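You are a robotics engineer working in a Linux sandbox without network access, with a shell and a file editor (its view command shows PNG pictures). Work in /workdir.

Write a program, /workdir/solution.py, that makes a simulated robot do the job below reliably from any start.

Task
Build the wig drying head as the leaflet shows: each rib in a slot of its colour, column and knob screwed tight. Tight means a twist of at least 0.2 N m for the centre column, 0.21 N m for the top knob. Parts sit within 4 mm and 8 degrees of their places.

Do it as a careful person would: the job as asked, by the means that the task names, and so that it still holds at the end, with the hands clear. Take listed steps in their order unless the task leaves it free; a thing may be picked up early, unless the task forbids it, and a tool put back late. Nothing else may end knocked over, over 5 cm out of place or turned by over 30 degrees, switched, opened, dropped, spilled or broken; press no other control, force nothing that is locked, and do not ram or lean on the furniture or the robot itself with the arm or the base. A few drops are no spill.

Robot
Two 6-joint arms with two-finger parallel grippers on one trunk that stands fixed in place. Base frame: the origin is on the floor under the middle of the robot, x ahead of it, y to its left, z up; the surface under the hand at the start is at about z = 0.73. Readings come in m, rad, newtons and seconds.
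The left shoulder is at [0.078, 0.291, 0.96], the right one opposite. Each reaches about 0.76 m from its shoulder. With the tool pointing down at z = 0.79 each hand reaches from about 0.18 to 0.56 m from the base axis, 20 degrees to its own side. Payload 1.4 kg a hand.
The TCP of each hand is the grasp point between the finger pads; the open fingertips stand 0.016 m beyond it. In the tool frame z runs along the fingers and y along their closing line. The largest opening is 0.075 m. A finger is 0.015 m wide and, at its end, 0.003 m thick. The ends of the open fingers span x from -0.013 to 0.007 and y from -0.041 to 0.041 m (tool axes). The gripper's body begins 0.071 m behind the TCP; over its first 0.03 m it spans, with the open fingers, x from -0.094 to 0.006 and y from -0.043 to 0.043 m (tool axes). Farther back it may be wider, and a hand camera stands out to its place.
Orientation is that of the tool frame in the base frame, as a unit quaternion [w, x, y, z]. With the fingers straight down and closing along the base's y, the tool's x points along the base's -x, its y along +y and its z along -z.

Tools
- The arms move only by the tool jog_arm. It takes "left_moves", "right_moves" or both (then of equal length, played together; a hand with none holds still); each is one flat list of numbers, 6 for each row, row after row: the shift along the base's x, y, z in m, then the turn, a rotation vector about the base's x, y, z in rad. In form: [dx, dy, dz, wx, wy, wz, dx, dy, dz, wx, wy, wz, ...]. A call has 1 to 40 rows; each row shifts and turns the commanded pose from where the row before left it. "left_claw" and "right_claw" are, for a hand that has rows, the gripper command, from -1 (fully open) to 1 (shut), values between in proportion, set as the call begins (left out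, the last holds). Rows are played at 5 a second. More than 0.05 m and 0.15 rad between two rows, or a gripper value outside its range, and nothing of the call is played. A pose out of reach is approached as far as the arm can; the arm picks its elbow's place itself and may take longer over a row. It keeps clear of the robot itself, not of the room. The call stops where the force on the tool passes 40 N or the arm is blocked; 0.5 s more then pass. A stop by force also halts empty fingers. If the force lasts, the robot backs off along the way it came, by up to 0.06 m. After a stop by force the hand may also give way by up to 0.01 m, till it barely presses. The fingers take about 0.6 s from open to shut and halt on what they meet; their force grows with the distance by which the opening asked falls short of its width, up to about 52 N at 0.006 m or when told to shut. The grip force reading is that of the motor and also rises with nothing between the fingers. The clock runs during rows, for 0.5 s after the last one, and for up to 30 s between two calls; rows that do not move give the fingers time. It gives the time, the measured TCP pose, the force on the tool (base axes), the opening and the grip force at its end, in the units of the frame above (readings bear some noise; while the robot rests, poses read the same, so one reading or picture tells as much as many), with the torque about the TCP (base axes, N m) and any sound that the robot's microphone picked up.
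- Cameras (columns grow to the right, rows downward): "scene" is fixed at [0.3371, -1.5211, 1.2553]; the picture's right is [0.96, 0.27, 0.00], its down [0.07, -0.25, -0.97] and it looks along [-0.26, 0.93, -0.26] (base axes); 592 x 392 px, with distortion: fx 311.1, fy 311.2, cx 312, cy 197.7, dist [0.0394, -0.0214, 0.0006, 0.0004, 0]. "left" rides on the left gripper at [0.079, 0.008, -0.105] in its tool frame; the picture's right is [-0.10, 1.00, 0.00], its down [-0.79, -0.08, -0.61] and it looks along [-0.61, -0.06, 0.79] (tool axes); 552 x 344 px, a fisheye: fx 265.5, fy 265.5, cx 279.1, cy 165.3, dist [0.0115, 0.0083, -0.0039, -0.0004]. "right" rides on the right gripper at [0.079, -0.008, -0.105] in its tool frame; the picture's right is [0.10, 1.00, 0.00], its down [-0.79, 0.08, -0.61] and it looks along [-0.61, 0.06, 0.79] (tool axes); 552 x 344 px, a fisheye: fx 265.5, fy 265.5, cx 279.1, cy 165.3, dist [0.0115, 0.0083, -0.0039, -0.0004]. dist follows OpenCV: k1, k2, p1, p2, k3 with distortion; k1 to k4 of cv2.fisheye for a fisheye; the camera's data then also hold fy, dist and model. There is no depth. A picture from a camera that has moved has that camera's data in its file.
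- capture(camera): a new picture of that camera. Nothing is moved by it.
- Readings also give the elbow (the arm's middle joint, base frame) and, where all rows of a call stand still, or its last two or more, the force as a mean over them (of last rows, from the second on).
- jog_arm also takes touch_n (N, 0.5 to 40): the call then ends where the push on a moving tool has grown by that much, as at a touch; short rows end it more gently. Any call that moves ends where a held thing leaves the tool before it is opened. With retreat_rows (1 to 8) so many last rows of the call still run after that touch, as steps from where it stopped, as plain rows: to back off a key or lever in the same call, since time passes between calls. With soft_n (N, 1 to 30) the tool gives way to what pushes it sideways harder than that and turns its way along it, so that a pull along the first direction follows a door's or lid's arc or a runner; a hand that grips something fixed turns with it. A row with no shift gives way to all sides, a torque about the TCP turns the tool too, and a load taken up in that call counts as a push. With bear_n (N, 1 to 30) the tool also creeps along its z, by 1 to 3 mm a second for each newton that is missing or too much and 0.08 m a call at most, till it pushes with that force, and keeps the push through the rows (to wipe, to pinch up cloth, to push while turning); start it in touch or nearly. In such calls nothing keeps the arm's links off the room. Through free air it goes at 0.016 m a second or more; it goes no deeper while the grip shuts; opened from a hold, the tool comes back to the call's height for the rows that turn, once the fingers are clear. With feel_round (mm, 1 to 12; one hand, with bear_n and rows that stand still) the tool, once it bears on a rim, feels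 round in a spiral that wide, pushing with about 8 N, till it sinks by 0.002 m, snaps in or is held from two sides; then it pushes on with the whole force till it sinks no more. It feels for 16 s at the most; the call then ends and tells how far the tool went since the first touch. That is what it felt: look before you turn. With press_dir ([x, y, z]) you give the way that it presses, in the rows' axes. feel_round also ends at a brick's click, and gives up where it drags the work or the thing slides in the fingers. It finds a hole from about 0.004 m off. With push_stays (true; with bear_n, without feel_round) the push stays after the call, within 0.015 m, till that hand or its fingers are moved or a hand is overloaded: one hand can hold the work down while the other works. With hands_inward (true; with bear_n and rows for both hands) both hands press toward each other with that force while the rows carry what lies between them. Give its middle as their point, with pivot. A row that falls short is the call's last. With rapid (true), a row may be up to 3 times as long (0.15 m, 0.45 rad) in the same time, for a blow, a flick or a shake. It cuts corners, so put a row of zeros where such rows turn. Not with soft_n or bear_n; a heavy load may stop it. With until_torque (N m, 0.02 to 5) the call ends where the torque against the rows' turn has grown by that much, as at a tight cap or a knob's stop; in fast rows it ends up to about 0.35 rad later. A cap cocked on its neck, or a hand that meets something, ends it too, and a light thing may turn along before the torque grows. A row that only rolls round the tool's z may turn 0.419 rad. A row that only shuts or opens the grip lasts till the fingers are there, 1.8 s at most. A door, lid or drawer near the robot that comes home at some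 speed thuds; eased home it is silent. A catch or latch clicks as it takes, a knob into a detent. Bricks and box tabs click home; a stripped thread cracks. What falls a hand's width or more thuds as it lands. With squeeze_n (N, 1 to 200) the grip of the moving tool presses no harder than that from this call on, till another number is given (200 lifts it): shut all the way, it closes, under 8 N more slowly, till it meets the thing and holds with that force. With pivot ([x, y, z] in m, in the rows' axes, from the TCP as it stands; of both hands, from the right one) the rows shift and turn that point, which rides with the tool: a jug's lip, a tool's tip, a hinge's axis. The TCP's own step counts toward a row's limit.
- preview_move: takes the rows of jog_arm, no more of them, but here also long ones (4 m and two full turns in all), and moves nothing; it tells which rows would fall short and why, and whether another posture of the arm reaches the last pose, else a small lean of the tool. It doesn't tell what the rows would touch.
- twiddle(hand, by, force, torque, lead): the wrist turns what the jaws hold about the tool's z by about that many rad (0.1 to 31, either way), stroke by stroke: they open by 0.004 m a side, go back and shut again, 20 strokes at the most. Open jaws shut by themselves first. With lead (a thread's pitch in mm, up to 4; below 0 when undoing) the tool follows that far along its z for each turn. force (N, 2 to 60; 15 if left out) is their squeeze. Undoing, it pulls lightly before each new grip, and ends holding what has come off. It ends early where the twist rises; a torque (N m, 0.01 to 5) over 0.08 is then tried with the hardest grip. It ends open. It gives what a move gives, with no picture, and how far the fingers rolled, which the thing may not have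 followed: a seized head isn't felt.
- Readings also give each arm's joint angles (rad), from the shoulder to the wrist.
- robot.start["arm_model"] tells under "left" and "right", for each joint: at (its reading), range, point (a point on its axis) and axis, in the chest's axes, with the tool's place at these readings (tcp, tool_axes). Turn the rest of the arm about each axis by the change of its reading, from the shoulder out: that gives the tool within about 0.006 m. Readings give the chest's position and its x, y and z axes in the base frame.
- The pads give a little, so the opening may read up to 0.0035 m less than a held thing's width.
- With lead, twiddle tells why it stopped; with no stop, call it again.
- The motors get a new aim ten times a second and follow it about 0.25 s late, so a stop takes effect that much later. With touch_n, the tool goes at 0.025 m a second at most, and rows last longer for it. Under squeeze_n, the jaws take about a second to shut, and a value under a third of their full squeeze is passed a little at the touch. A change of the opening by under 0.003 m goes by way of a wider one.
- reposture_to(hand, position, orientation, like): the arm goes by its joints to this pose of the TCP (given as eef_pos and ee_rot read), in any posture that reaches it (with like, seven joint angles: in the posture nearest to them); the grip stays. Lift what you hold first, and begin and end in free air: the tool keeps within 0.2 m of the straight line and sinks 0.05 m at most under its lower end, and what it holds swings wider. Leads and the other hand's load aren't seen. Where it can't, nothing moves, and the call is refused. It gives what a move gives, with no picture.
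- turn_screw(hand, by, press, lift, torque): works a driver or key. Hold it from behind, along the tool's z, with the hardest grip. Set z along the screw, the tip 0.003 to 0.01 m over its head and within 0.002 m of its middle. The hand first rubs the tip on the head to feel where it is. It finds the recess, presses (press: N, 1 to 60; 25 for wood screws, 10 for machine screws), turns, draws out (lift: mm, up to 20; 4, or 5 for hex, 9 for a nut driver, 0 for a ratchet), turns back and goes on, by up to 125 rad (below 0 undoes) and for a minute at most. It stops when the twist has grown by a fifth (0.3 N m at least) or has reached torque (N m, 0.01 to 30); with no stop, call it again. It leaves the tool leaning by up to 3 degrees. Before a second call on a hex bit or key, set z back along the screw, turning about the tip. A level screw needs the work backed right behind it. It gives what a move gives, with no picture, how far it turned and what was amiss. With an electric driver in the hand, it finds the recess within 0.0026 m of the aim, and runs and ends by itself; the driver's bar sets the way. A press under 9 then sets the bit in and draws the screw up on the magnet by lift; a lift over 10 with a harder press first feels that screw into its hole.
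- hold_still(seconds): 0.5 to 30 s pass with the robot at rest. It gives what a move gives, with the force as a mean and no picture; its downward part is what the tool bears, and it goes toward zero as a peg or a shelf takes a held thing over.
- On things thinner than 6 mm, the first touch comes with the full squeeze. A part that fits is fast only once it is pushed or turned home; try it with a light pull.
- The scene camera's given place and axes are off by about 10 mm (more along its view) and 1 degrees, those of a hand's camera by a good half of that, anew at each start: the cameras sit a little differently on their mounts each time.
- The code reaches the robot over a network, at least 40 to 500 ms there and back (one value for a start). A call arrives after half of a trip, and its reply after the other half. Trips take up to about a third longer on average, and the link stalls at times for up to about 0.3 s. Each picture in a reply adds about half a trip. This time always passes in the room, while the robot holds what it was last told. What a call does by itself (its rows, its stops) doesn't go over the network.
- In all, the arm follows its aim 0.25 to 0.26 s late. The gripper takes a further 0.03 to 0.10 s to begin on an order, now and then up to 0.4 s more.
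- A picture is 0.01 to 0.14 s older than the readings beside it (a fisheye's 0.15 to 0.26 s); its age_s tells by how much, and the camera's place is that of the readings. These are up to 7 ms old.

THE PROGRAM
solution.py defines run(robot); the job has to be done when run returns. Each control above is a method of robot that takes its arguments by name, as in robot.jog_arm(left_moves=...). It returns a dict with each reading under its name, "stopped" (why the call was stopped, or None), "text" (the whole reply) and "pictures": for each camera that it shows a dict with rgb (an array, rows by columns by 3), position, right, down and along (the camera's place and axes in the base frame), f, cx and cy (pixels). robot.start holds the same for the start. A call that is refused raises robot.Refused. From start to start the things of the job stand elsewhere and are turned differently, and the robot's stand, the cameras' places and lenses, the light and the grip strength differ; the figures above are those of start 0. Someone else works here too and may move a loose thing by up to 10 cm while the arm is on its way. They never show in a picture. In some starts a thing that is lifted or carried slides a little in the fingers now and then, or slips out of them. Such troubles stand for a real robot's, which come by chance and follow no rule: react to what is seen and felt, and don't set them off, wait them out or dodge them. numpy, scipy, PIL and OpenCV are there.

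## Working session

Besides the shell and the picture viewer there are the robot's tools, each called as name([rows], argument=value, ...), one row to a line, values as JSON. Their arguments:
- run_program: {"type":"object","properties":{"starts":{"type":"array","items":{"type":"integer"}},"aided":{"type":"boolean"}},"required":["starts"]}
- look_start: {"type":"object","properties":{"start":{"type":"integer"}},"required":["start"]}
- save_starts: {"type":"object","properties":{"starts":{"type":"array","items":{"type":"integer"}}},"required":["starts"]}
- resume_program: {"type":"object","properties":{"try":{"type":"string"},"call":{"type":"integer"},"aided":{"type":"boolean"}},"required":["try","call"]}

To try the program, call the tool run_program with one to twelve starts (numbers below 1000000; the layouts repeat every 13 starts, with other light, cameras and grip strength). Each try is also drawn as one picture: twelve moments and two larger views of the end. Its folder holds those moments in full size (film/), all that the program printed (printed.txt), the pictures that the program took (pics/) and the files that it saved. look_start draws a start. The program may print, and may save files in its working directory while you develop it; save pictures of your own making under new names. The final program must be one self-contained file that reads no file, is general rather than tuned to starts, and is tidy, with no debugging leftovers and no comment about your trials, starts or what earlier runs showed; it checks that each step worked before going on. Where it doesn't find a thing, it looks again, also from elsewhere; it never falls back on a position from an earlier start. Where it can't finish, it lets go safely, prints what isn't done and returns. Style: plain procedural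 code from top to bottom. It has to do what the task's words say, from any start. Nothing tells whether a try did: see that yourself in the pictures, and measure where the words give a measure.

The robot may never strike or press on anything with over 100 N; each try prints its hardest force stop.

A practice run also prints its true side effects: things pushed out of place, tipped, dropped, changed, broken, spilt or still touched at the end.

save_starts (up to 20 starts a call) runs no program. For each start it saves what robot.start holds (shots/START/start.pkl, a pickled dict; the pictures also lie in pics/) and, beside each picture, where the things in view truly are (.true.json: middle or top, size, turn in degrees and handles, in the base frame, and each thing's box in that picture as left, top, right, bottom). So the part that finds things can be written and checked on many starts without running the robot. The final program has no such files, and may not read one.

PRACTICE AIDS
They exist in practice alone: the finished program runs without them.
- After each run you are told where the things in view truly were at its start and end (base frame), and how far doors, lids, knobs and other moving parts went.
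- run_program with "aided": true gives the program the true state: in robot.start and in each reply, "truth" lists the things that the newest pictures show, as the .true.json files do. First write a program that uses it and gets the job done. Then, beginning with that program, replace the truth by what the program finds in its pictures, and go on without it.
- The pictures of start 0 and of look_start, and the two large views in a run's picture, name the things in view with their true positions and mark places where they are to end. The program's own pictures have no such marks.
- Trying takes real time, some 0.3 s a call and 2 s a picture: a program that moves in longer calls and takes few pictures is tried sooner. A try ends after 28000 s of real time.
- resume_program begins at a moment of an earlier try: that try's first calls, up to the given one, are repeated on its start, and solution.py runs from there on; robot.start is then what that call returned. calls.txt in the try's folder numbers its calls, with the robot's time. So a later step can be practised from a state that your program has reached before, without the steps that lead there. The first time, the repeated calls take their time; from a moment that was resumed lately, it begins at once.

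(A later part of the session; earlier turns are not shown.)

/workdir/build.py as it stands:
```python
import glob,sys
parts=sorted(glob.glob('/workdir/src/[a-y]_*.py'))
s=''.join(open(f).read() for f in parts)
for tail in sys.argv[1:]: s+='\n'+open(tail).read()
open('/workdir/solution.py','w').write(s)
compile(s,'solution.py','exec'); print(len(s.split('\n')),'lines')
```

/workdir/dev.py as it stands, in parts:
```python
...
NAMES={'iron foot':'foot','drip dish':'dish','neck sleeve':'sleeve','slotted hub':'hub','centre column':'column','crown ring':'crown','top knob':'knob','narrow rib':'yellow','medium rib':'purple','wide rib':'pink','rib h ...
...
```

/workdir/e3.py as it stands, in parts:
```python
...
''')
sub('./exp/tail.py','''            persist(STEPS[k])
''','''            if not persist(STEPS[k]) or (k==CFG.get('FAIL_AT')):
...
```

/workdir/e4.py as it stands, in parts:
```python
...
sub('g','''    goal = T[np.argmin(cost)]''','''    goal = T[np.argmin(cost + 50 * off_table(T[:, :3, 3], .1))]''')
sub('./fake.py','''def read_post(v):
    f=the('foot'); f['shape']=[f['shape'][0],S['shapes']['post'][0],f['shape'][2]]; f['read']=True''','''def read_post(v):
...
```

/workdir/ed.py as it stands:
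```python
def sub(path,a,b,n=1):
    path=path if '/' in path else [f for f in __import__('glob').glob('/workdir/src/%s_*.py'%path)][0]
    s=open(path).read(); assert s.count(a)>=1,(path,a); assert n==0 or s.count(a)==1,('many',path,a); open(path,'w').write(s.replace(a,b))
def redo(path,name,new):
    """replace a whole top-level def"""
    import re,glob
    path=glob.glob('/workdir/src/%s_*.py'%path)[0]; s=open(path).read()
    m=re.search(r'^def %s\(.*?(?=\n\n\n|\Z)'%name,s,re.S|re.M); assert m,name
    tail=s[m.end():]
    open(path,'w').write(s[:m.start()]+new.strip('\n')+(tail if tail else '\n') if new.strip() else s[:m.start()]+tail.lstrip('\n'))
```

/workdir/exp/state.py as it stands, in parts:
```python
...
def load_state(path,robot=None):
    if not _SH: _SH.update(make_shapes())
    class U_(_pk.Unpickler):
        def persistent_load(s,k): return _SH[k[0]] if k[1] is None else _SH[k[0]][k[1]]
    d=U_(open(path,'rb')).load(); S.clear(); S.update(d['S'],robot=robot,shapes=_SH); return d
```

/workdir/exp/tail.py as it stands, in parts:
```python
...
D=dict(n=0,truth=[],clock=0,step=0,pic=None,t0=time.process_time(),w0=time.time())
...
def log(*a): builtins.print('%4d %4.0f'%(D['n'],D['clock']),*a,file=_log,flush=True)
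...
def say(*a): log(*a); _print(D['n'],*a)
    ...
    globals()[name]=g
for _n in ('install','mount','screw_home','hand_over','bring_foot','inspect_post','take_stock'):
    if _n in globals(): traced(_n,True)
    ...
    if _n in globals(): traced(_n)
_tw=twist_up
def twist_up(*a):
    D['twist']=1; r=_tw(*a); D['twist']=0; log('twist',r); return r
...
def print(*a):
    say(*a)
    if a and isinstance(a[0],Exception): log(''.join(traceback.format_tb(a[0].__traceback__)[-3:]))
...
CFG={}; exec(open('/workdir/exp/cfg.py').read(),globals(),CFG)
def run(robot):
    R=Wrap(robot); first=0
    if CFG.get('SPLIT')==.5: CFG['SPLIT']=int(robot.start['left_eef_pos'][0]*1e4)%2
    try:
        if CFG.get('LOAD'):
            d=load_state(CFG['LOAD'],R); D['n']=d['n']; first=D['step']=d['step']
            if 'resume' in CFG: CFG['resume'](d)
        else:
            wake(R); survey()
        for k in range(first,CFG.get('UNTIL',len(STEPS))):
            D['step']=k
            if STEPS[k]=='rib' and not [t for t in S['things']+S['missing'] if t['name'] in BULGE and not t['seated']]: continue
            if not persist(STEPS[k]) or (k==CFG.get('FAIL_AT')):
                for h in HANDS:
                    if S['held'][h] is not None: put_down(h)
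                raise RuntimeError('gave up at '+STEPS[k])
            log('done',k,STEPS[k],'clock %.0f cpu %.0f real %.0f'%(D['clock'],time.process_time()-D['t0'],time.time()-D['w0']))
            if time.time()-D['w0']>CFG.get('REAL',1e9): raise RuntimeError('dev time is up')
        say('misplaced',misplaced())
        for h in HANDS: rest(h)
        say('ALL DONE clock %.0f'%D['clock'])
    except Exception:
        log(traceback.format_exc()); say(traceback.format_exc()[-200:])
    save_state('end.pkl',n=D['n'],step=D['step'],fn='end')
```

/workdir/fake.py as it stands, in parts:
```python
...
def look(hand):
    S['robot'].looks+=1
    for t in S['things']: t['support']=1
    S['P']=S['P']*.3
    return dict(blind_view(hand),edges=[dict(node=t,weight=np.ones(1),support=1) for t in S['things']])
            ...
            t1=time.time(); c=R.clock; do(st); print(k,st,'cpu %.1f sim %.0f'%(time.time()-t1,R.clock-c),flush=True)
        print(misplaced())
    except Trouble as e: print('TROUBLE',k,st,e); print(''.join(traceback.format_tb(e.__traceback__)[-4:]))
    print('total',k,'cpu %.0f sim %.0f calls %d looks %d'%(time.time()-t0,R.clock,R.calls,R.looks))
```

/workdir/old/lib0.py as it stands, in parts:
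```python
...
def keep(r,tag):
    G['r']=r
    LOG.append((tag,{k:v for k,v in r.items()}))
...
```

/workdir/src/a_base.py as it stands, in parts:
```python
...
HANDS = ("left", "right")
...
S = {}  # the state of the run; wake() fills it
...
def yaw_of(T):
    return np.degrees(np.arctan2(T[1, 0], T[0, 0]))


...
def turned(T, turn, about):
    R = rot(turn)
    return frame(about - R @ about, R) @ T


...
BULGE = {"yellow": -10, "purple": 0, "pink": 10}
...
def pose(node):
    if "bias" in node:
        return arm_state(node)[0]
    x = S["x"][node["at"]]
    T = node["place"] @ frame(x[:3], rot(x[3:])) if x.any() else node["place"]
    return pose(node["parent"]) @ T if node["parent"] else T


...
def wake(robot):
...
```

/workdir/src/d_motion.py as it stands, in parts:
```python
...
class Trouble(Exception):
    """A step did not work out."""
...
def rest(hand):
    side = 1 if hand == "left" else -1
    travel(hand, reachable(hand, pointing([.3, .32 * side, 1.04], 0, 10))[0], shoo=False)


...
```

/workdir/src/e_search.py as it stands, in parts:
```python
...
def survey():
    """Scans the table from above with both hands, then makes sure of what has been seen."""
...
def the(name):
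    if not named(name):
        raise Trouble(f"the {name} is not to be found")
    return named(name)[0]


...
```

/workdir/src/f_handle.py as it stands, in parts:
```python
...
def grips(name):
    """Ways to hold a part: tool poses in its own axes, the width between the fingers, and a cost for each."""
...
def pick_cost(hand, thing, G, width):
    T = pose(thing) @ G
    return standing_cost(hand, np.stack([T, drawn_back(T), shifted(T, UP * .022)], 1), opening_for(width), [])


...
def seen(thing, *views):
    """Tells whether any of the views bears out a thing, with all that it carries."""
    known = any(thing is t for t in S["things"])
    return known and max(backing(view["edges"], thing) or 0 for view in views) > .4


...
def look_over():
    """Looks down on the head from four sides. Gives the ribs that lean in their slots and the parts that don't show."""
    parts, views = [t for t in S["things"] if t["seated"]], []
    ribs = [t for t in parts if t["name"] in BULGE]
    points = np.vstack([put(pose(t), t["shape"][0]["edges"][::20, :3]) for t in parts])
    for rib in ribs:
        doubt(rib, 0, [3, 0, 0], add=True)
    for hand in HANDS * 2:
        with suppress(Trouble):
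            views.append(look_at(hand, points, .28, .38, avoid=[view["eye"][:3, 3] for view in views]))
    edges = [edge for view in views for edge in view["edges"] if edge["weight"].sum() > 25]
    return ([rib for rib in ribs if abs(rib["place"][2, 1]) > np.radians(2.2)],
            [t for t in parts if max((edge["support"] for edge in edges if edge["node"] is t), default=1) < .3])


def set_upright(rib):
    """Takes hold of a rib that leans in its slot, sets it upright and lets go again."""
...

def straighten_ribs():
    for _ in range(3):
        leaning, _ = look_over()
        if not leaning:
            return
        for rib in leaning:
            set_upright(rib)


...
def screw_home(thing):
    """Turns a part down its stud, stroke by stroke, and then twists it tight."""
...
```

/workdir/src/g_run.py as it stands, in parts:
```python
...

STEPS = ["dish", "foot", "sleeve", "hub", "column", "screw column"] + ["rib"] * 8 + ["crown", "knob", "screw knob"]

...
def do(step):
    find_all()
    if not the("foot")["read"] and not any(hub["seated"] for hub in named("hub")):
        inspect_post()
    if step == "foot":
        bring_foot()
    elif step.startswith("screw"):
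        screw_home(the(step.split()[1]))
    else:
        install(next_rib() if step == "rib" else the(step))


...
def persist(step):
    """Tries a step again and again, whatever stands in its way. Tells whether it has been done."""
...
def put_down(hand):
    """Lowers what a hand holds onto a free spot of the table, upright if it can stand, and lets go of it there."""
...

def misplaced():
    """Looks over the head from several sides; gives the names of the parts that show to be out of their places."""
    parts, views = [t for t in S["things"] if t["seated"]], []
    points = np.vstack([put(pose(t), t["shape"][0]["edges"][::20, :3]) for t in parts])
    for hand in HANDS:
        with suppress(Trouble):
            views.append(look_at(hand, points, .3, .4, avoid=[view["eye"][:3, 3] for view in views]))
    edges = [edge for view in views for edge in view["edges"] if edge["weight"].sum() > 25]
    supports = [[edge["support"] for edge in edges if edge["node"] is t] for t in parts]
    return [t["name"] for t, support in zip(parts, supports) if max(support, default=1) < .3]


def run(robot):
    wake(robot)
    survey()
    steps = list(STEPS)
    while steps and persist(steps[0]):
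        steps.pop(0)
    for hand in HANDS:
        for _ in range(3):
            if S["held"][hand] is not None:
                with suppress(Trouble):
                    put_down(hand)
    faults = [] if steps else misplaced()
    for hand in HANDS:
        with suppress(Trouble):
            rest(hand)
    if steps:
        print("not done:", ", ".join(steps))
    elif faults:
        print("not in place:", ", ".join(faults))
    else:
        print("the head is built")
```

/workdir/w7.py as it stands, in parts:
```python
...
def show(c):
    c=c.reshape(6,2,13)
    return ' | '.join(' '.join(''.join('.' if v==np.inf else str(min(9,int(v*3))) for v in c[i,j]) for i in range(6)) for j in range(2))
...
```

```bash
cd /workdir && cat src/d_motion.py
```

```text
# ---------------------------------------------------------------- keeping clear

class Trouble(Exception):
    """A step did not work out."""


def skin(corners, spacing):
    """Points all over the surface of a convex hull."""
    points = []
    for a, b, c in corners[ConvexHull(corners).simplices]:
        n = int(max(norm(a - b), norm(b - c), norm(a - c)) / spacing) + 1
        points += [(i * a + j * b + (n - i - j) * c) / n for i in range(n + 1) for j in range(n + 1 - i)]
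    points = np.vstack([corners, points])
    return points[np.unique(np.round(points / spacing), axis=0, return_index=True)[1]]


@lru_cache(None)
def gripper_skin(opening_mm, fine):
    spacings = np.array([20] + [4, 10, 16] * 2) * MM * (1 if fine else 2)
    return np.vstack([skin(piece["corners"], spacing)
                      for piece, spacing in zip(gripper_shape(opening_mm * MM)[1], spacings)])


def load_of(hand, skip=()):
    """The outline points of what a hand holds, in its tool axes."""
    tool = S["tool"][hand]
    held = [t for t in S["things"] if rides_on(t, tool) and not any(t is s for s in skip)]
    return np.vstack([np.zeros((0, 3))] + [put(inv(pose(tool)) @ pose(t), piece["edges"][::3, :3])
                                           for t in held for piece in t["shape"]])


def body(hand, Q, opening, load, fine=False):
    """Spheres (centres for each row of Q, radii) that cover an arm: upper arm, forearm, hand and load."""
    T, joints, _ = chain(hand, np.atleast_2d(Q) + S["arm"][hand]["bias"])
    T = T @ S["tool"][hand]["place"]
    links = [joints[:, 0] - UP * .03, joints[:, 0] + UP * .02]
    links += [joints[:, k] + (joints[:, k + 1] - joints[:, k]) * share
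              for k, n in ((1, 7), (2, 7), (3, 2), (4, 1)) for share in np.arange(n) / n]
    camera = [(0, 0, -.16), (.04, 0, -.14), (.081, .008 if hand == "left" else -.008, -.11)]
    points = np.vstack([camera, gripper_skin(round(opening / MM), fine), load])
    radii = np.r_[.045, .05, .056, [.04] * 6, [.048] * 7, [.038] * 3, .03, .03, .024, np.zeros(len(points) - 3)]
    return np.concatenate([np.stack(links, 1), put(T, points)], 1), radii


def gaps_to_things(centres, radii, things):
    gaps = np.full(centres.shape[:2], .06)
    flat = centres.reshape(-1, 3)
    low = np.flatnonzero(flat[:, 2] < TABLE + .31)
    for thing in things:
        T = pose(thing)
        k = low[np.abs(flat[low, 0] - T[0, 3]) < .18]
        k = k[np.abs(flat[k, 1] - T[1, 3]) < .18]
        P = put(inv(T), flat[k])
        for piece in (p for p in thing["shape"] if "grid" in p):
            margin = .035 + radii[k % len(radii), None]
            near = ((P > piece["corners"].min(0) - margin) & (P < piece["corners"].max(0) + margin)).all(1)
            gaps.flat[k[near]] = np.minimum(gaps.flat[k[near]], distance(piece, P[near]) - radii[k[near] % len(radii)])
    return gaps.min(1)


def gaps_to_robot(hand, centres, radii, rival, rival_load):
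    """Gaps to the trunk, the arm's own upper part and the other arm at the readings in rival."""
    ahead, own = centres[:, 19:], radii[19:]
    plate = norm(np.maximum(np.abs(ahead - [0, 0, .83]) - [.165, .43, .027], 0), axis=-1) - own
    gaps = [plate.min(1), (np.hypot(centres[..., 0], centres[..., 1]) - radii - .05).min(1)]
    gaps += [(norm(ahead[:, :60] - centres[:, k:k + 1], axis=-1) - own[:60] - radii[k]).min(1) for k in (0, 1, 2, 3, 5)]
    if rival is not None:
        other = OTHER[hand]
        points, sizes = body(other, rival, S["arm"][other]["opening"], rival_load)
        radii = radii.copy()
        radii[16:19] = sizes[16:19] = .052  # the robot keeps well away from its wrists
        tree = cKDTree(points[:, 22:].reshape(-1, 3))
        gaps.append((tree.query(centres, distance_upper_bound=.14)[0] - radii - .02).min(1))
        gaps += [(norm(centres - centre, axis=-1) - size - radii - .02).min(1)
                 for centre, size in zip(points[:, 9:22].reshape(-1, 3), np.tile(sizes[9:22], len(points)))]
    return np.min(gaps, 0)


def outward(poses):
    """How far out over the table hands at these poses reach; up to 1, they stay out of its unseen back part."""
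    P = put(poses, [(0, 0, 0), (-.094, 0, -.072), (-.04, 0, -.2), (.1, 0, -.11)])
    return np.hypot(P[..., 0] + .1 - .5 * (P[..., 2] - .82).clip(0, .2), P[..., 1] * .7).max(1) / .66


def clearance(hand, Q, opening=None, load=None, skip=(), rival=None, fine=False):
    """For each row of Q, the gaps to the table, to the things that are not skipped and to the robot."""
    opening = S["arm"][hand]["opening"] if opening is None else opening
    centres, radii = body(hand, Q, opening, load_of(hand) if load is None else load, fine)
    things = [t for t in S["things"] if not any(rides_on(t, s) for s in [*skip, *S["tool"].values()])]
    return np.c_[(centres[:, 2:, 2] - radii[2:]).min(1) - TABLE, gaps_to_things(centres, radii, things),
                 gaps_to_robot(hand, centres, radii, rival, load_of(OTHER[hand], skip))]


# ---------------------------------------------------------------- moving

def note(reply):
    """Takes in a reply's readings. The tool's pose reads finer than the joints do, so both are used."""
    S["reply"] = reply
    for hand, arm in S["arm"].items():
        q = np.array(reply[hand + "_joint angles"])[JOINTS]
        T, points, axes = chain(hand, q[None])
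        weight = np.array([8, 8, 8, .7, .7, .7])
        J = jacobian(T, points, axes)[0] * weight[:, None]
        q += np.linalg.solve(J.T @ J + np.eye(6), J.T @ (gap(T[0], told_pose(reply, hand)) * weight))
        change = np.abs(q - arm["q"]).max()
        if change > .002:
            doubt(S["tool"][hand], min(.4 + 4 * change, 1.5), min(.06 + .6 * change, .25), add=True)
            if S["held"][hand] is not None:
                doubt(S["held"][hand], .15, .15, add=True)
        arm.update(q=q, opening=round(reply[hand + "_opening"], 4))


def rows_between(hand, aims, speed):
    """Rows for jog_arm that follow straight lines in joint space."""
    fine = np.vstack([np.linspace(a, b, 25) for a, b in zip(aims, aims[1:])])
    T = chain(hand, fine)[0]
    steps = gap(T[:-1], T[1:])
    length = np.maximum(norm(steps[:, :3], axis=1) / .048, norm(steps[:, 3:], axis=1) / .145)
    time = np.r_[0, np.cumsum(length / speed + 1e-9)]
    ticks = np.linspace(0, time[-1], int(time[-1]) + 2)
    T = chain(hand, np.array([np.interp(ticks, time, q) for q in fine.T]).T)[0]
    return gap(T[:-1], T[1:])


def play(hand, rows, opening=None, **options):
    """Sends rows to the robot; the arm's aim has been set to where they end."""
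    arm = S["arm"][hand]
    if opening is not None:
        options[hand + "_claw"] = float(np.clip(1 - 2 * opening / OPEN, -1, 1))
    rows = np.diff(np.cumsum(rows, 0).round(4), axis=0, prepend=0)  # the robot keeps four decimals
    for first in range(0, len(rows), 40):
        try:
            note(S["robot"].jog_arm(**{hand + "_moves": rows[first:first + 40].ravel().tolist()}, **options))
            why = S["reply"]["stopped"] or (hand + " hand out of reach" in S["reply"]["text"] and "out of reach")
        except S["robot"].Refused as refusal:
            why = str(refusal)
        if why:
            lead = arm["lead"] * (not S["reply"]["stopped"])  # the command now lies where the hand has got to
            arm.update(aim=arm["q"] + lead, goal=arm["q"], lead=lead)
            raise Trouble(f"the {hand} hand was stopped: {why}")


def drive(hand, Q, speed=1, opening=None, push=(0, 0, 0), halts=False, wait=0, **options):
    """Leads the joints through the readings Q, aiming ahead by their slack and by what a push (N) bends them.

    With halts, the hand stands still for a moment at each; it stands still for wait rows at first."""
    arm = S["arm"][hand]
    rows, aims, last, lead = [np.zeros((wait, 6))], [arm["aim"]], arm["q"], arm["lead"]
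    for k, (q, force) in enumerate(zip(Q, np.broadcast_to(push, (len(Q), 3)))):
        lead, before = np.where(np.abs(q - last) > .001, np.sign(q - last) * SLACK, lead), lead
        ahead = lead + force @ jacobian(*chain(hand, q[None]))[0, :3] / SPRING
        aims += [aims[-1] + lead - before + (q - last) * .1, q + ahead]
        last = q
        if halts or k == len(Q) - 1:
            rows += [rows_between(hand, aims, speed), np.zeros((int(halts), 6))]
            aims = aims[-1:]
    arm.update(aim=aims[-1], goal=last, lead=lead)
    play(hand, np.vstack(rows), opening, **options, **{"rapid": True} if speed > 1 else {})


def reachable(hand, poses):
    Q, room = joints_for(hand, poses)
    if room.min() < 0:
        raise Trouble(f"out of the {hand} arm's reach")
    return Q


def glide(hand, poses, speed=.4, **options):
    """Leads the tool along straight lines through true poses."""
    way, last = [], pose(S["tool"][hand])
    for T in poses:
        step = gap(last, T)
        n = int(max(norm(step[:3]) / .025, norm(step[3:]) / .15)) + 1
        way += [frame(last[:3, 3] + step[:3] * s, rot(step[3:] * s) @ last[:3, :3]) for s in np.arange(1, n + 1) / n]
        last = T
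    drive(hand, reachable(hand, way), speed, **options)


def back_off(hand, length=.035):
    """Draws the tool back along its fingers, as far as the arm reaches."""
    Q, room = joints_for(hand, [pose(S["tool"][hand]) @ level(z=-length * share) for share in (.25, .5, .75, 1)])
    if room[0] > .01:
        with suppress(Trouble):
            drive(hand, Q[np.minimum.accumulate(room) > .01], .4)


def learn(hand, share=.3):
    """After a move through free air, puts a share of its error down to a drift of the robot's command."""
    arm = S["arm"][hand]
    arm["aim"] = arm["aim"] + share * np.clip(arm["q"] - arm["goal"], -.03, .03)


def home_in(hand, goal, speed=.4, near=.0018):
    """Leads the tool to a true pose in free air, and makes up for it if it misses by more than near."""
    glide(hand, [goal], speed)
    for _ in range(2):
        if norm(gap(pose(S["tool"][hand]), goal)[:3]) > near:
            learn(hand, .6)
            drive(hand, reachable(hand, goal))
    learn(hand)


def set_fingers(hand, opening, **options):
    with suppress(Trouble):  # a hand under strain may be reported short of its pose; the fingers move all the same
        play(hand, np.zeros((1, 6)), opening, **options)


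def find_way(hand, goal, opening, wary):
    """Readings on a clear way to the goal, found by growing a tree from either end; wary widens the robot."""
    arm, dice = S["arm"][hand], S["dice"]
    load, rival = load_of(hand), S["arm"][OTHER[hand]]["q"]
    lever = np.array([.45, .45, .35, .2, .15, .1])  # about how far a joint moves the hand
    ends = np.array([arm["q"], goal])

    def gaps(Q):
        return clearance(hand, Q, max(opening, arm["opening"]), load, rival=rival) + [0, 0, .012 - wary]

    def advance(a, b):
        """The readings on the line from a to b, as far as it is clear."""
        line = np.linspace(a, b, int(norm((b - a) * lever) / .015) + 2)
        for first in range(0, len(line), 8):
            Q = line[first:first + 8]
            apart = np.maximum(norm((Q[:, None] - ends) * lever, axis=-1)[..., None] - near, 0)
            clear = (gaps(Q) >= np.minimum(margin, (at_ends - .003 + .25 * apart).min(1))).all(1)
            clear &= outward(tool_poses(hand, Q)) < bound
            if not clear.all():
                return line[:max(first + np.argmin(clear) - 1, 1)]
        return line

    def grow(tree, target):
        way = min(tree, key=lambda w: norm((w[-1] - target) * lever))
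        tree.append(way + [advance(way[-1], target)[-1]])
        return tree[-1]

    def straighten(way):
        for k in range(len(way) - 1, 0, -1):
            if k == 1 or np.array_equal(advance(way[0], way[k])[-1], way[k]):
                return [way[k]] + straighten(way[k:])
        return []

    at_ends, bound = gaps(ends), max(outward(tool_poses(hand, ends)).max() + .03, 1)
    raised, room = joints_for(hand, [shifted(T, UP * up) for up in (.06, .12, .18) for T in tool_poses(hand, ends)])
    trees = [[[q]] for q in ends]
    for turn in range(-1, 400):
        margin, near = (.022, .04) if turn < 60 else (.014, .1)
        side = turn % 2
        target = ends[side] + (ends[1 - side] - ends[side]) * dice.uniform(0, .6) + dice.normal(0, .07, 6) / lever
        if turn < 6:
            target = raised[turn] if turn >= 0 and room[turn] > .04 else ends[side]
        way = grow(trees[side], np.clip(target, np.minimum(arm["low"] + .04, ends.min(0)),
                                        np.maximum(arm["high"] - .04, ends.max(0))))
        back = grow(trees[1 - side], way[-1])
        if np.array_equal(back[-1], way[-1]):
            way = way + back[-2::-1]
            return straighten(way[::-1] if side else way)
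    raise Trouble(f"no clear way for the {hand} hand")


def permitted(hand, way):
    """Asks the robot whether it would follow a way without meeting itself."""
    aims = [S["arm"][hand]["aim"], *way]
    rows = rows_between(hand, aims, max(1, len(rows_between(hand, aims, 1)) / 38))
    return "fall short" not in S["robot"].preview_move(**{hand + "_moves": rows.ravel().tolist()})["text"]


def untangle():
    """Takes a hand that is close to the other or to the robot a small step away, in a direction that is permitted."""
    steps = unit(S["dice"].normal(size=(60, 3))) * .03
    moves = []
    for hand in HANDS:
        arm, rival = S["arm"][hand], S["arm"][OTHER[hand]]["q"]
        now = clearance(hand, arm["q"], rival=rival)[0]
        Q, room = joints_for(hand, [shifted(pose(S["tool"][hand]), step) for step in steps])
        for q, gaps in zip(Q[room > .02], clearance(hand, Q, rival=rival)[room > .02]):
            if now[2] < .045 and (gaps > np.minimum(now, [.01, .01, 1])).all():
                moves.append((gaps[2] - now[2] - .02 * (S["held"][hand] is not None), hand, q))
    for _, hand, q in sorted(moves, key=lambda move: -move[0])[:30:2]:
        if permitted(hand, [q]):
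            with suppress(Trouble):
                return drive(hand, [q], .4)


def travel(hand, goal, opening=None, shoo=True):
    """Moves to the readings by a clear way; with shoo, the other hand is sent to its rest if it bars the way."""
    arm = S["arm"][hand]
    for attempt in range(3):
        try:
            ways = (find_way(hand, goal, opening or arm["opening"], wary) for wary in (0, .012, .025))
            way = next((way for way in ways if permitted(hand, way)), None)
            if way is None:
                raise Trouble(f"the {hand} arm would meet the robot")
            drive(hand, way, opening=opening, halts=True)
            return learn(hand)
        except Trouble:
            if attempt == 1 + shoo:
                raise
        untangle()
        if shoo and attempt == 0:
            rest(OTHER[hand])


def rest(hand):
    side = 1 if hand == "left" else -1
    travel(hand, reachable(hand, pointing([.3, .32 * side, 1.04], 0, 10))[0], shoo=False)


def travel_to_any(hand, goals, opening=None, shoo=True):
    """Moves to the first of the goals to which there is a way."""
    for goal in goals[:4]:
        try:
            return travel(hand, goal, opening, shoo)
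        except Trouble as trouble:
            print(trouble)
    raise Trouble(f"no place for the {hand} hand to go to")


def crowded(hand, Q, berth):
    """Tells whether the other arm comes near any of these readings of the hand."""
    alone = clearance(hand, Q)[:, 2].min()
    return clearance(hand, Q, rival=S["arm"][OTHER[hand]]["q"])[:, 2].min() < min(berth, alone)


def make_room(hand, Q):
    if crowded(hand, Q, .035):
        rest(OTHER[hand])


def viewpoints(hand, focus, nearest, farthest, rival=(), lowest=TABLE):
    """Clear readings from which the hand's camera looks at the focus past the fingers."""
    arm, dice = S["arm"][hand], S["dice"]
    bearing = np.degrees(np.arctan2(*(focus - arm["base"])[1::-1]))
    others = np.vstack([S["arm"][OTHER[hand]]["q"], *rival])
    found = np.zeros((0, 6))
    for attempt in range(12):
        poses = np.array([pointing([0, 0, 0], bearing + heading, pitch) @ level(yaw=roll)
                          for heading, pitch, roll in dice.uniform([-120, -20, -25], [120, 80, 25], (400, 3))])
        sight = unit(dice.uniform([-.42, -.15, 1], [-.1, .15, 1], (400, 3)))
        sight *= dice.uniform(nearest, farthest + .012 * attempt, (400, 1))
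        poses[:, :3, 3] = focus - np.einsum("nij,nj->ni", poses[:, :3, :3], sight + S["camera"][hand]["place"][:3, 3])
        poses = poses[(poses[:, 2, 3] > lowest) & (outward(poses) < 1)]
        Q, room = joints_for(hand, poses)
        Q = Q[room > .08]
        if len(Q):
            found = np.vstack([found, Q[(clearance(hand, Q, OPEN, rival=others) > [.03, .025, .028]).all(1)]])
        if len(found) > 40 - 3 * attempt:
            break
    return found[np.argsort(np.abs(found - arm["q"]).max(1))][:40]
```

```bash
cd /workdir && cat > e5.py <<'EOF'
from ed import *
redo('f','straighten_ribs','''
def check_head():
    """Passes once a look shows every part in its place; ribs that lean are set upright for the next look."""
    leaning, unseen = look_over()
    for rib in leaning:
        set_upright(rib)
    if leaning or unseen:
        raise Trouble("seen out of place: " + ", ".join(t["name"] for t in leaning + unseen))
''')
sub('f','''    """Looks down on the head from four sides. Gives the ribs that lean in their slots and the parts that don't show."""''',
'''    """Looks at the head from four sides. Gives the ribs that lean in their slots and the parts that don't show."""''')
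sub('f','''    edges = [edge for view in views for edge in view["edges"] if edge["weight"].sum() > 25]
    return ([rib''','''    if not views or not seen(the("foot"), *views):
        raise Trouble("the head could not be looked over")
    edges = [edge for view in views for edge in view["edges"] if edge["weight"].sum() > 25]
    return ([rib''')
sub('g','''STEPS = ["dish", "foot", "sleeve", "hub", "column", "screw column"] + ["rib"] * 8 + ["crown", "knob", "screw knob"]''',
'''STEPS = ["dish", "foot", "sleeve", "hub", "column", "screw column", *["rib"] * 8, "rib check",
         "crown", "knob", "screw knob", "last check"]''')
sub('g','''        screw_home(the(step.split()[1]))
''','''        screw_home(the(step.split()[1]))
    elif step.endswith("check"):
        check_head()
''')
redo('g','misplaced','')
redo('g','run','''
def run(robot):
    wake(robot)
    survey()
    steps = list(STEPS)
    while steps and (persist(steps[0]) or steps[0] == "rib check"):  # the last check comes back to the ribs
        steps.pop(0)
    for hand in HANDS:
        for _ in range(3):
            if S["held"][hand] is not None:
                with suppress(Trouble):
                    put_down(hand)
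    for hand in HANDS:
        with suppress(Trouble):
            rest(hand)
    print("not done: " + ", ".join(steps) if steps else "the head is built")
''')
sub('./exp/tail.py','''        say('misplaced',misplaced())
''','')
sub('./exp/tail.py','''            if not persist(STEPS[k]) or (k==CFG.get('FAIL_AT')):''','''            if not (persist(STEPS[k]) or STEPS[k]=='rib check') or (k==CFG.get('FAIL_AT')):''')
sub('./exp/tail.py',"""'inspect_post','take_stock'):""","""'inspect_post','take_stock','check_head','set_upright'):""")
sub('./exp/tail.py',"""_tw=twist_up
""","""_lo=look_over
def look_over():
    r=_lo(); log('LEANS',np.array([np.degrees(t['place'][2,1]) for t in sorted([t for t in S['things'] if t['name'] in BULGE and t['seated']],key=lambda t:round(yaw_of(t['place'])/45)%8)]),'true',[round(u['tilt']) for u in D['truth'] if NAMES.get(u['name']) in BULGE],'unseen',[t['name'] for t in r[1]]); return r
_tw=twist_up
""")
sub('./fake.py','''        print(misplaced())
''','')
EOF
python3 e5.py && cat src/g_run.py | tail -30 && cat fake.py | sed -n 55,100p; cat src/e_search.py
```

```text
    grip = inv(thing["place"]) if thing["name"] in ROUND else pointing([0, 0, 0], 0, 0)
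    T = np.array([level(x, y, 0, yaw) @ grip
                  for x, y, yaw in S["dice"].uniform([.2, -.4, -180], [.6, .5, 180], (800, 3))])
    lowest = put(T[0], np.vstack([load, gripper_skin(round(opening / MM), True)]))[:, 2].min()
    T = shifted(T, UP * (TABLE + .002 - lowest))
    room = gaps_to_things(put(T, load), np.zeros(len(load)), without(S["things"], thing))
    cost = standing_cost(hand, np.stack([T, shifted(T, UP * .05)], 1), opening, [thing]) + .05 / (room + 1e-6)
    goal = T[np.argmin(cost + 50 * off_table(T[:, :3, 3], .1))]
    travel(hand, reachable(hand, shifted(goal, UP * .05))[0])
    glide(hand, [goal], .25, push=-UP)
    relax(hand)
    attach(thing, S["table"], inv(pose(S["table"])) @ pose(thing), 3, 3)
    let_go(hand, .03)


def run(robot):
    wake(robot)
    survey()
    steps = list(STEPS)
    while steps and (persist(steps[0]) or steps[0] == "rib check"):  # the last check comes back to the ribs
        steps.pop(0)
    for hand in HANDS:
        for _ in range(3):
            if S["held"][hand] is not None:
                with suppress(Trouble):
                    put_down(hand)
    for hand in HANDS:
        with suppress(Trouble):
            rest(hand)
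    print("not done: " + ", ".join(steps) if steps else "the head is built")
    if not any(n=='knob' for n,_ in add_): add_.append(('knob',level(.18,.42,TABLE)))
    if not any(n=='sleeve' for n,_ in add_): add_.append(('sleeve',level(.22,.30,TABLE)))
    for n,T in add_:
        t=new_thing(n,S['table'],inv(pose(S['table']))@T,[1,1,0],[0,0,1]); t.update(proof=[0,0],known=True); S['things'].append(t)
    for side in (1,-1):
        ribs=[(n,T) for n,T in tr if n in BULGE and T[1,3]*side>.1*side]
        assert len(ribs)==4,(k,side,len(ribs))
        H=level(*np.mean([T[:2,3] for _,T in ribs],0),TABLE,yaw_of(ribs[0][1]))@level(.004)
        h=new_thing('holder',S['table'],inv(pose(S['table']))@H,[1,1,0],[0,0,1]); h.update(proof=[0,0],read=True,known=True); S['things'].append(h)
        S['things']+=[new_thing(n,h,inv(H)@T,.4,1) for n,T in ribs]
    return R
def prebuilt(yaw=None):
    f=the('foot'); read_post(None)
    bearing = np.degrees(np.arctan2(*(WORKPLACE - S["arm"]["left"]["base"][:2])[::-1])); y=yaw_of(pose(f)); y+=(bearing - y) % 45 - 22.5
    f['place']=level(*WORKPLACE,0,y if yaw is None else yaw)
    for n in ('dish','sleeve','hub','column'): attach(the(n),f,free_seats(n)[0],1,1); the(n)['seated']=True
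    for h in HANDS: S['arm'][h].update(dict.fromkeys(('q','aim','goal'),reachable(h, pointing([.3, .32 * (1 if h=='left' else -1), 1.04], 0, 10))[0]))
if __name__=='__main__':
  for k in map(int,sys.argv[1:]):
    R=setup(k); t0=time.time(); PRE=os.environ.get('PRE')
    if PRE: prebuilt()
    try:
        for st in STEPS[6 if PRE else 0:]:
            t1=time.time(); c=R.clock; do(st); print(k,st,'cpu %.1f sim %.0f'%(time.time()-t1,R.clock-c),flush=True)
    except Trouble as e: print('TROUBLE',k,st,e); print(''.join(traceback.format_tb(e.__traceback__)[-4:]))
    print('total',k,'cpu %.0f sim %.0f calls %d looks %d'%(time.time()-t0,R.clock,R.calls,R.looks))


# ---------------------------------------------------------------- looking around

@contextmanager
def imagining(readings):
    """Lets the models of the arms stand at other readings for a while."""
    real, P = {hand: S["arm"][hand]["q"] for hand in readings}, S["P"].copy()
    for hand, q in readings.items():
        S["arm"][hand]["q"] = q
    try:
        yield
    finally:
        for hand, q in real.items():
            S["arm"][hand]["q"] = q
        S["P"] = P


def look_at(hand, points, nearest=.27, farthest=.38, lowest=.93, avoid=()):
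    """Looks from a place that shows as many of the points as can be, away from the places in avoid."""
    def worth(q):
        with imagining({hand: q}):
            view = blind_view(hand)
            share = shows(view, points, obstacles_to_sight()).mean()
        fresh = min([norm(view["eye"][:3, 3] - eye) for eye in avoid] + [.15]) / .15
        return share + fresh - .1 * np.abs(q - S["arm"][hand]["q"]).max()

    Q = viewpoints(hand, points.mean(0), nearest, farthest, lowest=lowest)
    travel_to_any(hand, sorted(Q, key=worth, reverse=True), OPEN if S["held"][hand] is None else None)
    return look(hand)


def find_all(tries=12):
    """Looks, from ever new places, until every loose thing has been seen from two of them."""
    tried = []
    for attempt in range(tries):
        unsure = [t for t in S["things"] if t["parent"] is S["table"]
                  and (len(t["proof"]) < 2 or (t["name"] == "holder" and not t["read"]))]
        if unsure and (attempt % 3 < 2 or not S["missing"]):
            thing = unsure[attempt // 3 % len(unsure)]
            points = put(pose(thing), thing["shape"][0]["edges"][::6, :3] * 1.1) + UP * .002
        elif S["missing"]:
            thing = S["missing"][attempt % len(S["missing"])]
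            centre, radius = thing["area"] = ANYWHERE if attempt > 4 else thing["area"]
            centre = np.clip(centre + S["dice"].uniform(-1, 1, 2) * max(radius - .15, 0), [.2, -.4], [.75, .5])
            points = np.c_[centre + S["dice"].uniform(-.11, .11, (80, 2)), np.full(80, TABLE + .02)]
        else:
            return
        hand = "left" if points[:, 1].mean() + S["dice"].uniform(-.1, .1) > 0 else "right"
        if S["held"][hand] is not None:
            hand = OTHER[hand]
        try:
            view = look_at(hand, points, .27, .42, avoid=tried + thing["proof"][:1])
            tried.append(view["eye"][:3, 3])
        except Trouble as trouble:
            print(trouble)


def survey():
    """Scans the table from above with both hands, then makes sure of what has been seen."""
    S["missing"] = [new_thing(name, S["table"], np.eye(4)) for name in LOOSE]
    for hand in HANDS:
        side = 1 if hand == "left" else -1
        if pose(S["tool"][hand])[1, 3] * side < .1:
            with suppress(Trouble):
                rest(hand)
    for hand, *place in (("left", (.26, .19, 1.02), -15, 0), ("left", (.27, .44, 1.02), -55, -5),
                         ("right", (.37, -.15, 1.02), 20, 10), ("right", (.46, -.3, 1), 5, 15)):
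        with suppress(Trouble):
            travel(hand, reachable(hand, pointing(*place))[0], OPEN)
        look(hand)
    find_all(20)


def the(name):
    if not named(name):
        raise Trouble(f"the {name} is not to be found")
    return named(name)[0]


def write_off(thing):
    """Notes that a part has fallen somewhere near where it was last."""
    T = pose(thing)
    attach(thing, S["table"], level(T[0, 3], T[1, 3], 0, yaw_of(T)), 0, 0)
    lose(thing)
    thing.update(area=(T[:2, 3], .25), failed=[])


def inspect_post():
    """Finds how the foot's flat post is turned, from as many sides as it takes. Opposite sides tell the same."""
    foot, yaws, scores, avoid = the("foot"), np.arange(0, 180, 3), 0, []
    plate, _, top = foot["shape"] = S["shapes"]["foot"]
    points = put(pose(foot), [(x, y, z) for x in (-.012, .012) for y in (-.012, .012) for z in (.04, .07, .1)])
    for hand, lead in zip(HANDS * 4, [np.inf, 1.4] + [.7] * 6):
        view = look_at(hand if S["held"][hand] is None else OTHER[hand], points, .19, .25, TABLE + .1, avoid)
        if not seen(foot, view):
            lose(foot)
            raise Trouble("the foot is not where it was")
        side = (view["eye"] - pose(foot))[:3, 3] * [1, 1, 0]
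        avoid += [pose(foot)[:3, 3] + way * side + UP * z for way in (-1, 1) for z in (.1, .16, .22)]
        solids = obstacles_to_sight(without(S["things"], foot))
        scores += np.array([post_score(view, foot, yaw, solids) for yaw in yaws])
        best = yaws[np.argmax(scores)]
        if scores.max() > scores[np.abs((yaws - best + 90) % 180 - 90) > 15].max() + lead:
            break
    foot.update(place=foot["place"] @ level(yaw=best), shape=[plate, *S["shapes"]["post"], top], read=True)
    doubt(foot, [1, 1, 0], [0, 0, 2.5])
```

```bash
cd /workdir && cat q4.py q1.py q2.py; cat exp/state.py; ls runs/037_start132/ck_* | tr '\n' ' '; ls runs/035_start126/ck_* | tr '\n' ' '; grep -n "done 1[2-6]" runs/037_start132/log.txt runs/035_start126/log.txt
```

```text
exec(open("/workdir/dev.py").read())
import glob,sys
class Rb:
    def capture(s,camera): return {'pictures':{camera:s.pic}}
R=Rb()
for d in sorted(glob.glob('runs/037_*')+glob.glob('runs/035_start12[3-6]'))[int(sys.argv[1])::2]:
  L=[l.split() for l in open(d+'/log.txt')]
  fs=sorted(glob.glob(d+'/look_*.pkl')); n0=[int(l[0]) for l in L if l[2:4]==['done','13']][0]
  for f in [d+'/look_%03d.pkl'%n0]+fs[-2:]:
    st=load_state(f,R); R.pic,T=pickle.load(open(f.replace('look_','pic_'),'rb'))
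    S['table_votes']=0; ribs=sorted([t for t in S['things'] if t['name'] in BULGE],key=lambda t:round(yaw_of(t['place'])/45)%8)
    for t in ribs:
        t['place']=level(yaw=round(yaw_of(t['place'])/45)*45)@level(SLOT_RADIUS); doubt(t,.4,[3,.5,.5])
    v=look(st['hand']); out=[]
    for t in ribs:
        m=put(pose(t),[0,0,.064]); u=min((u for u in T if u['name'].endswith(' rib')),key=lambda u:norm(m-u['centre']))
        sd=np.degrees(S['P'][t['at'],t['at']][3,3]**.5)
        out.append('%4.1f%s%s'%(np.degrees(t['place'][2,1]),'?' if sd>.7 else ' ','[%d]'%u['tilt'] if u['tilt'] and norm(m-u['centre'])<.02 else '   '))
    print(d[-3:],f[-7:-4],' '.join(out))
"""q1.py runs: tangential offset (mm, ccw +) and tilt of seated ribs relative to the hub, whenever one passes 1.5 mm"""
import sys,glob,pickle,numpy as np
for run in sys.argv[1:]:
  for d in sorted(glob.glob('/workdir/runs/%03d_*'%int(run))):
    hub=None; state={}; ev=[]; foot=None
    done=[(int(l.split()[0]),l.split()[4]) for l in open(d+'/log.txt') if l.split()[2:3]==['done']]
    for f in sorted(glob.glob(d+'/pic_*.pkl')):
        T=pickle.load(open(f,'rb'))[1]; n=int(f[-7:-4])
        hub=next((u for u in T if 'hub' in u['name']),hub); foot=next((u for u in T if 'foot' in u['name']),foot)
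        if not hub or abs(hub['centre'][2]-.817)>.002: continue
        for u in T:
            if u['name'].endswith(' rib') and abs(u['centre'][2]-.868)<.0015:
                v=(np.array(u['centre'])-hub['centre'])[:2]*1e3
                if np.hypot(*v)>70: continue
                k=round((np.degrees(np.arctan2(v[1],v[0]))-hub['yaw'])/45)%8; a=np.radians(hub['yaw']+45*k)
                t=v@[-np.sin(a),np.cos(a)]
                if u['tilt']!=state.get(k,(0,0))[1]: ev.append('%d@%d(%s):%.0f/%d'%(k,n,next((s for m,s in done if m>=n),'end'),t,u['tilt']))
                state[k]=(t,u['tilt'])
    if state: print(d[-12:],'hub-foot %d'%((hub['yaw']-foot['yaw']+90)%180-90),' '.join('%.1f'%state[k][0] for k in sorted(state)),'|',' '.join(ev))
import sys,glob,pickle,numpy as np
for run in sys.argv[1:]:
  for d in sorted(glob.glob('/workdir/runs/%03d_*'%int(run))):
    ev=[]; last=None
    done=[(int(l.split()[0]),' '.join(l.split('clock')[0].split()[4:])) for l in open(d+'/log.txt') if l.split()[2:3]==['done']]
    for f in sorted(glob.glob(d+'/pic_*.pkl')):
        T=pickle.load(open(f,'rb'))[1]; n=int(f[-7:-4])
        hub=next((u for u in T if 'hub' in u['name']),None); foot=next((u for u in T if 'foot' in u['name']),None)
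        if not hub or not foot or abs(hub['centre'][2]-.817)>.002: continue
        y=(int((hub['yaw']-foot['yaw']+90)%180-90),int(foot['yaw']))
        if y!=last: ev.append('%s:%d(%d)'%(next((s for m,s in done if m>=n),'end').replace('screw ','S')[:5],*y))
        last=y
    if ev: print(d[-12:],' '.join(ev))
import pickle as _pk
def save_state(path,**more):
    ids={id(p):(n,i) for n,sh in S['shapes'].items() for i,p in enumerate(sh)}
    ids.update({id(sh):(n,None) for n,sh in S['shapes'].items()})
    class P_(_pk.Pickler):
        def persistent_id(s,o): return ids.get(id(o))
    with open(path,'wb') as f: P_(f).dump(dict(S={k:v for k,v in S.items() if k not in('robot','shapes','reply')},**more))
_SH={}
def load_state(path,robot=None):
    if not _SH: _SH.update(make_shapes())
    class U_(_pk.Unpickler):
        def persistent_load(s,k): return _SH[k[0]] if k[1] is None else _SH[k[0]][k[1]]
    d=U_(open(path,'rb')).load(); S.clear(); S.update(d['S'],robot=robot,shapes=_SH); return d
runs/037_start132/ck_053.pkl runs/037_start132/ck_062.pkl runs/037_start132/ck_071.pkl runs/037_start132/ck_093.pkl runs/037_start132/ck_110.pkl runs/037_start132/ck_119.pkl runs/037_start132/ck_138.pkl runs/037_start132/ck_147.pkl runs/037_start132/ck_169.pkl runs/037_start132/ck_179.pkl runs/037_start132/ck_198.pkl runs/037_start132/ck_248.pkl runs/037_start132/ck_259.pkl runs/037_start132/ck_273.pkl runs/037_start132/ck_295.pkl runs/037_start132/ck_304.pkl runs/037_start132/ck_318.pkl runs/037_start132/ck_337.pkl runs/037_start132/ck_346.pkl runs/037_start132/ck_358.pkl runs/037_start132/ck_378.pkl runs/037_start132/ck_387.pkl runs/037_start132/ck_399.pkl runs/037_start132/ck_418.pkl runs/037_start132/ck_428.pkl runs/037_start132/ck_449.pkl runs/037_start132/ck_458.pkl runs/037_start132/ck_479.pkl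 runs/037_start132/ck_488.pkl runs/037_start132/ck_507.pkl runs/037_start132/ck_518.pkl runs/037_start132/ck_539.pkl runs/037_start132/ck_550.pkl runs/037_start132/ck_571.pkl runs/037_start132/ck_582.pkl runs/037_start132/ck_601.pkl runs/035_start126/ck_021.pkl runs/035_start126/ck_027.pkl runs/035_start126/ck_033.pkl runs/035_start126/ck_039.pkl runs/035_start126/ck_050.pkl runs/035_start126/ck_067.pkl runs/035_start126/ck_082.pkl runs/035_start126/ck_092.pkl runs/035_start126/ck_109.pkl runs/035_start126/ck_118.pkl runs/035_start126/ck_139.pkl runs/035_start126/ck_149.pkl runs/035_start126/ck_166.pkl runs/035_start126/ck_212.pkl runs/035_start126/ck_223.pkl runs/035_start126/ck_237.pkl runs/035_start126/ck_255.pkl runs/035_start126/ck_264.pkl runs/035_start126/ck_278.pkl runs/035_start126/ck_294.pkl runs/035_start126/ck_303.pkl runs/035_start126/ck_315.pkl runs/035_start126/ck_332.pkl runs/035_start126/ck_341.pkl runs/035_start126/ck_353.pkl runs/035_start126/ck_371.pkl runs/035_start126/ck_380.pkl runs/035_start126/ck_399.pkl runs/035_start126/ck_408.pkl runs/035_start126/ck_424.pkl runs/035_start126/ck_433.pkl runs/035_start126/ck_454.pkl runs/035_start126/ck_463.pkl runs/035_start126/ck_481.pkl runs/035_start126/ck_490.pkl runs/035_start126/ck_508.pkl runs/035_start126/ck_517.pkl runs/035_start126/ck_570.pkl runs/037_start132/log.txt:653: 507  918 done 12 rib clock 918 cpu 261 real 2117
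runs/037_start132/log.txt:698: 539  975 done 13 rib clock 975 cpu 281 real 2261
runs/037_start132/log.txt:743: 571 1028 done 14 crown clock 1028 cpu 294 real 2367
runs/037_start132/log.txt:783: 601 1085 done 15 knob clock 1085 cpu 311 real 2482
runs/037_start132/log.txt:857: 661 1248 done 16 screw knob clock 1248 cpu 318 real 2788
runs/035_start126/log.txt:573: 454  877 done 12 rib clock 877 cpu 283 real 1496
runs/035_start126/log.txt:609: 481  936 done 13 rib clock 936 cpu 308 real 1598
runs/035_start126/log.txt:645: 508 1005 done 14 crown clock 1005 cpu 339 real 1706
runs/035_start126/log.txt:741: 570 1130 done 15 knob clock 1130 cpu 374 real 1928
runs/035_start126/log.txt:813: 628 1290 done 16 screw knob clock 1290 cpu 381 real 2129
```

```bash
cd /workdir && python3 build.py && cat > q5.py <<'EOF'
exec(open("/workdir/dev.py").read())
import glob,sys
for d in sorted(glob.glob('runs/037_*'))[int(sys.argv[1])::2]:
  L=[l.split() for l in open(d+'/log.txt')]
  n0=[int(l[0]) for l in L if l[2:4]==['done','13']][0]
  for f in [d+'/ck_%03d.pkl'%n0,d+'/end.pkl']:
    st=load_state(f,None); ribs=sorted([t for t in S['things'] if t['name'] in BULGE],key=lambda t:yaw_of(pose(t))%360); out=[]
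    for rib in ribs:
        G,width,lk=grips(rib['name']); keep=rib['place']; rib['place']=turned(keep,keep[:3,0]*np.radians(5),keep[:3,3])
        c={h:pick_cost(h,rib,G,width) for h in HANDS}; h=min(HANDS,key=lambda h:c[h].min()); k=np.argmin(c[h])
        out.append('%3d:%s%.1f z%2.0f n%d'%(yaw_of(pose(rib))%360,h[0],c[h].min(),G[k][2,3]*1e3,sum((v<np.inf).sum() for v in c.values()))); rib['place']=keep
    print(d[-3:],f[-7:-4],' '.join(out),flush=True)
EOF
head -5 dev.py; (python3 q5.py 0 > /tmp/q5a & python3 q5.py 1 > /tmp/q5b; wait); cat /tmp/q5a /tmp/q5b | cut -c1-200; grep -n "RIB_SPANS" src/*.py
```

```text
2209 lines
"""offline helpers: exec the sources into this namespace"""
import glob, pickle, json, time, sys, os
os.environ.setdefault('OMP_NUM_THREADS','1'); os.environ.setdefault('OPENBLAS_NUM_THREADS','1')
for _f in sorted(glob.glob('/workdir/src/[a-y]_*.py')):
    exec(compile(open(_f).read(), _f, 'exec'))
120 477  18:r1.1 z94 n17  63:l1.1 z94 n36 108:l0.9 z94 n26 152:l1.0 z94 n24 197:r1.0 z108 n58 242:r0.9 z94 n41 288:r1.1 z94 n18 333:r1.1 z94 n22
120 end  17:r1.1 z94 n9  62:l1.1 z94 n27 107:l0.9 z93 n20 151:l1.0 z94 n16 197:r1.0 z107 n45 242:r0.9 z94 n32 287:r1.1 z94 n10 332:r1.1 z94 n12
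122 723  19:r1.1 z94 n17  64:l1.1 z94 n38 109:l0.9 z94 n27 154:l1.0 z94 n27 198:r1.0 z108 n61 243:r0.9 z94 n39 289:r1.1 z94 n18 333:r1.1 z94 n22
122 end  17:r1.1 z94 n9  63:l1.1 z94 n25 108:l0.9 z94 n19 153:l1.0 z94 n20 197:r1.0 z107 n45 242:r0.9 z94 n34 288:r1.1 z94 n10 332:r1.1 z94 n12
128 477  21:r1.1 z94 n16  66:l1.1 z94 n38 111:l0.9 z94 n26 155:l1.0 z94 n24 200:r1.0 z108 n59 245:r0.9 z94 n41 291:r1.1 z94 n17 335:l1.1 z94 n21
128 end  19:r1.1 z94 n9  64:l1.1 z94 n27 109:l0.9 z94 n20 154:l1.0 z94 n20 199:r1.0 z107 n47 244:r0.9 z94 n33 289:r1.2 z94 n10 334:r1.1 z94 n11
132 539  19:r1.1 z94 n18  64:l1.1 z94 n37 109:l0.9 z94 n27 154:l1.0 z94 n25 199:l1.1 z94 n54 243:r0.9 z108 n59 289:r1.2 z94 n18 334:l1.1 z94 n22
132 end  18:r1.1 z94 n10  63:l1.1 z94 n29 108:l0.9 z94 n19 153:l1.0 z94 n21 198:l1.1 z94 n42 242:r0.9 z94 n36 288:r1.2 z94 n9 333:r1.1 z94 n11
134 481  18:r1.1 z94 n16  63:l1.1 z94 n37 108:l0.9 z94 n28 152:l1.0 z94 n25 197:r1.0 z108 n58 243:r0.9 z94 n40 288:r1.2 z94 n17 332:r1.1 z94 n22
134 end  17:r1.1 z94 n9  62:l1.1 z94 n27 107:l0.9 z93 n20 151:l1.0 z94 n21 196:r1.0 z107 n45 242:r0.9 z94 n33 287:r1.2 z94 n9 331:r1.1 z94 n12
136 499  23:r1.1 z94 n19  67:l1.0 z94 n38 112:l0.9 z94 n25 157:l1.0 z94 n20 202:r1.0 z108 n58 247:r0.9 z94 n41 293:r1.0 z94 n23 337:l1.1 z94 n16
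136 end  21:r1.1 z94 n9  66:l1.1 z94 n27 111:l0.9 z94 n19 156:l1.0 z94 n14 201:r1.0 z107 n50 246:r0.9 z94 n35 292:r1.1 z94 n12 336:l1.1 z94 n6
121 528  19:r1.1 z94 n16  64:l1.1 z94 n39 109:l0.9 z94 n26 154:l1.0 z94 n28 199:r1.0 z108 n61 244:r0.9 z94 n38 289:r1.1 z94 n19 334:r1.1 z94 n22
121 end  17:r1.1 z94 n9  62:l1.1 z94 n29 107:l0.9 z93 n20 152:l1.0 z94 n21 196:r1.0 z107 n45 241:r0.9 z94 n32 287:r1.2 z94 n10 332:r1.1 z94 n12
127 492  18:r1.1 z94 n16  63:l0.9 z108 n53 108:l1.0 z93 n17 153:l1.0 z94 n23 198:r1.0 z108 n56 243:r0.9 z94 n38 289:r1.5 z74 n9 333:l1.1 z94 n32
127 end  17:r1.1 z94 n9  62:l1.0 z94 n28 107:l0.9 z93 n19 152:l1.0 z94 n19 197:r1.0 z107 n40 242:r0.9 z94 n32 287:r1.3 z94 n8 332:r1.1 z94 n12
129 519  17:r1.1 z94 n14  62:l1.3 z74 n24 108:l1.0 z93 n30 152:l1.0 z108 n31 196:l1.0 z108 n54 242:r0.9 z94 n45 287:r1.2 z94 n18 332:l1.1 z94 n22
129 end  16:r1.1 z94 n10  61:l1.1 z94 n23 106:l0.9 z93 n20 151:l1.0 z94 n17 195:l1.1 z94 n42 241:r0.9 z94 n38 286:r1.2 z94 n9 331:r1.1 z94 n11
133 482  19:r1.1 z108 n17  65:l1.1 z94 n38 110:l0.9 z94 n27 154:l1.0 z94 n26 198:r1.0 z108 n61 243:r0.9 z94 n40 289:r1.0 z94 n20 334:r1.1 z94 n21
133 end  19:r1.1 z94 n9  64:l1.1 z94 n27 109:l0.9 z94 n19 153:l1.0 z94 n22 198:r1.0 z107 n47 243:r0.9 z94 n32 288:r1.1 z94 n12 333:r1.1 z94 n11
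135 467  20:r1.1 z94 n17  65:l1.1 z94 n38 109:l0.9 z94 n26 155:l1.0 z94 n27 199:r1.0 z108 n61 245:r0.9 z94 n40 290:r1.1 z94 n19 334:r1.1 z94 n21
135 end  19:r1.1 z94 n9  64:l1.1 z94 n25 108:l0.9 z93 n20 153:l1.0 z94 n23 198:r1.0 z107 n49 243:r0.9 z94 n34 288:r1.1 z94 n10 332:r1.1 z94 n11
137 506  19:r1.1 z94 n14  64:l1.1 z94 n38 109:l0.9 z94 n28 153:l1.0 z94 n24 199:r1.0 z108 n58 243:r0.9 z94 n40 289:r1.1 z94 n17 334:r1.1 z94 n22
137 end  18:r1.1 z94 n9  63:l1.1 z94 n29 108:l0.9 z94 n20 153:l1.0 z94 n19 198:r1.0 z107 n45 242:r0.9 z94 n33 288:r1.1 z94 n10 333:r1.1 z94 n11
src/a_base.py:180:RIB_SPANS = [(9, 30), (11, 28), (13, 26), (15, 24), (17, 23), (19, 22)]  # pairs of corners across the band
src/f_handle.py:36:        for outer, inner in RIB_SPANS:
```

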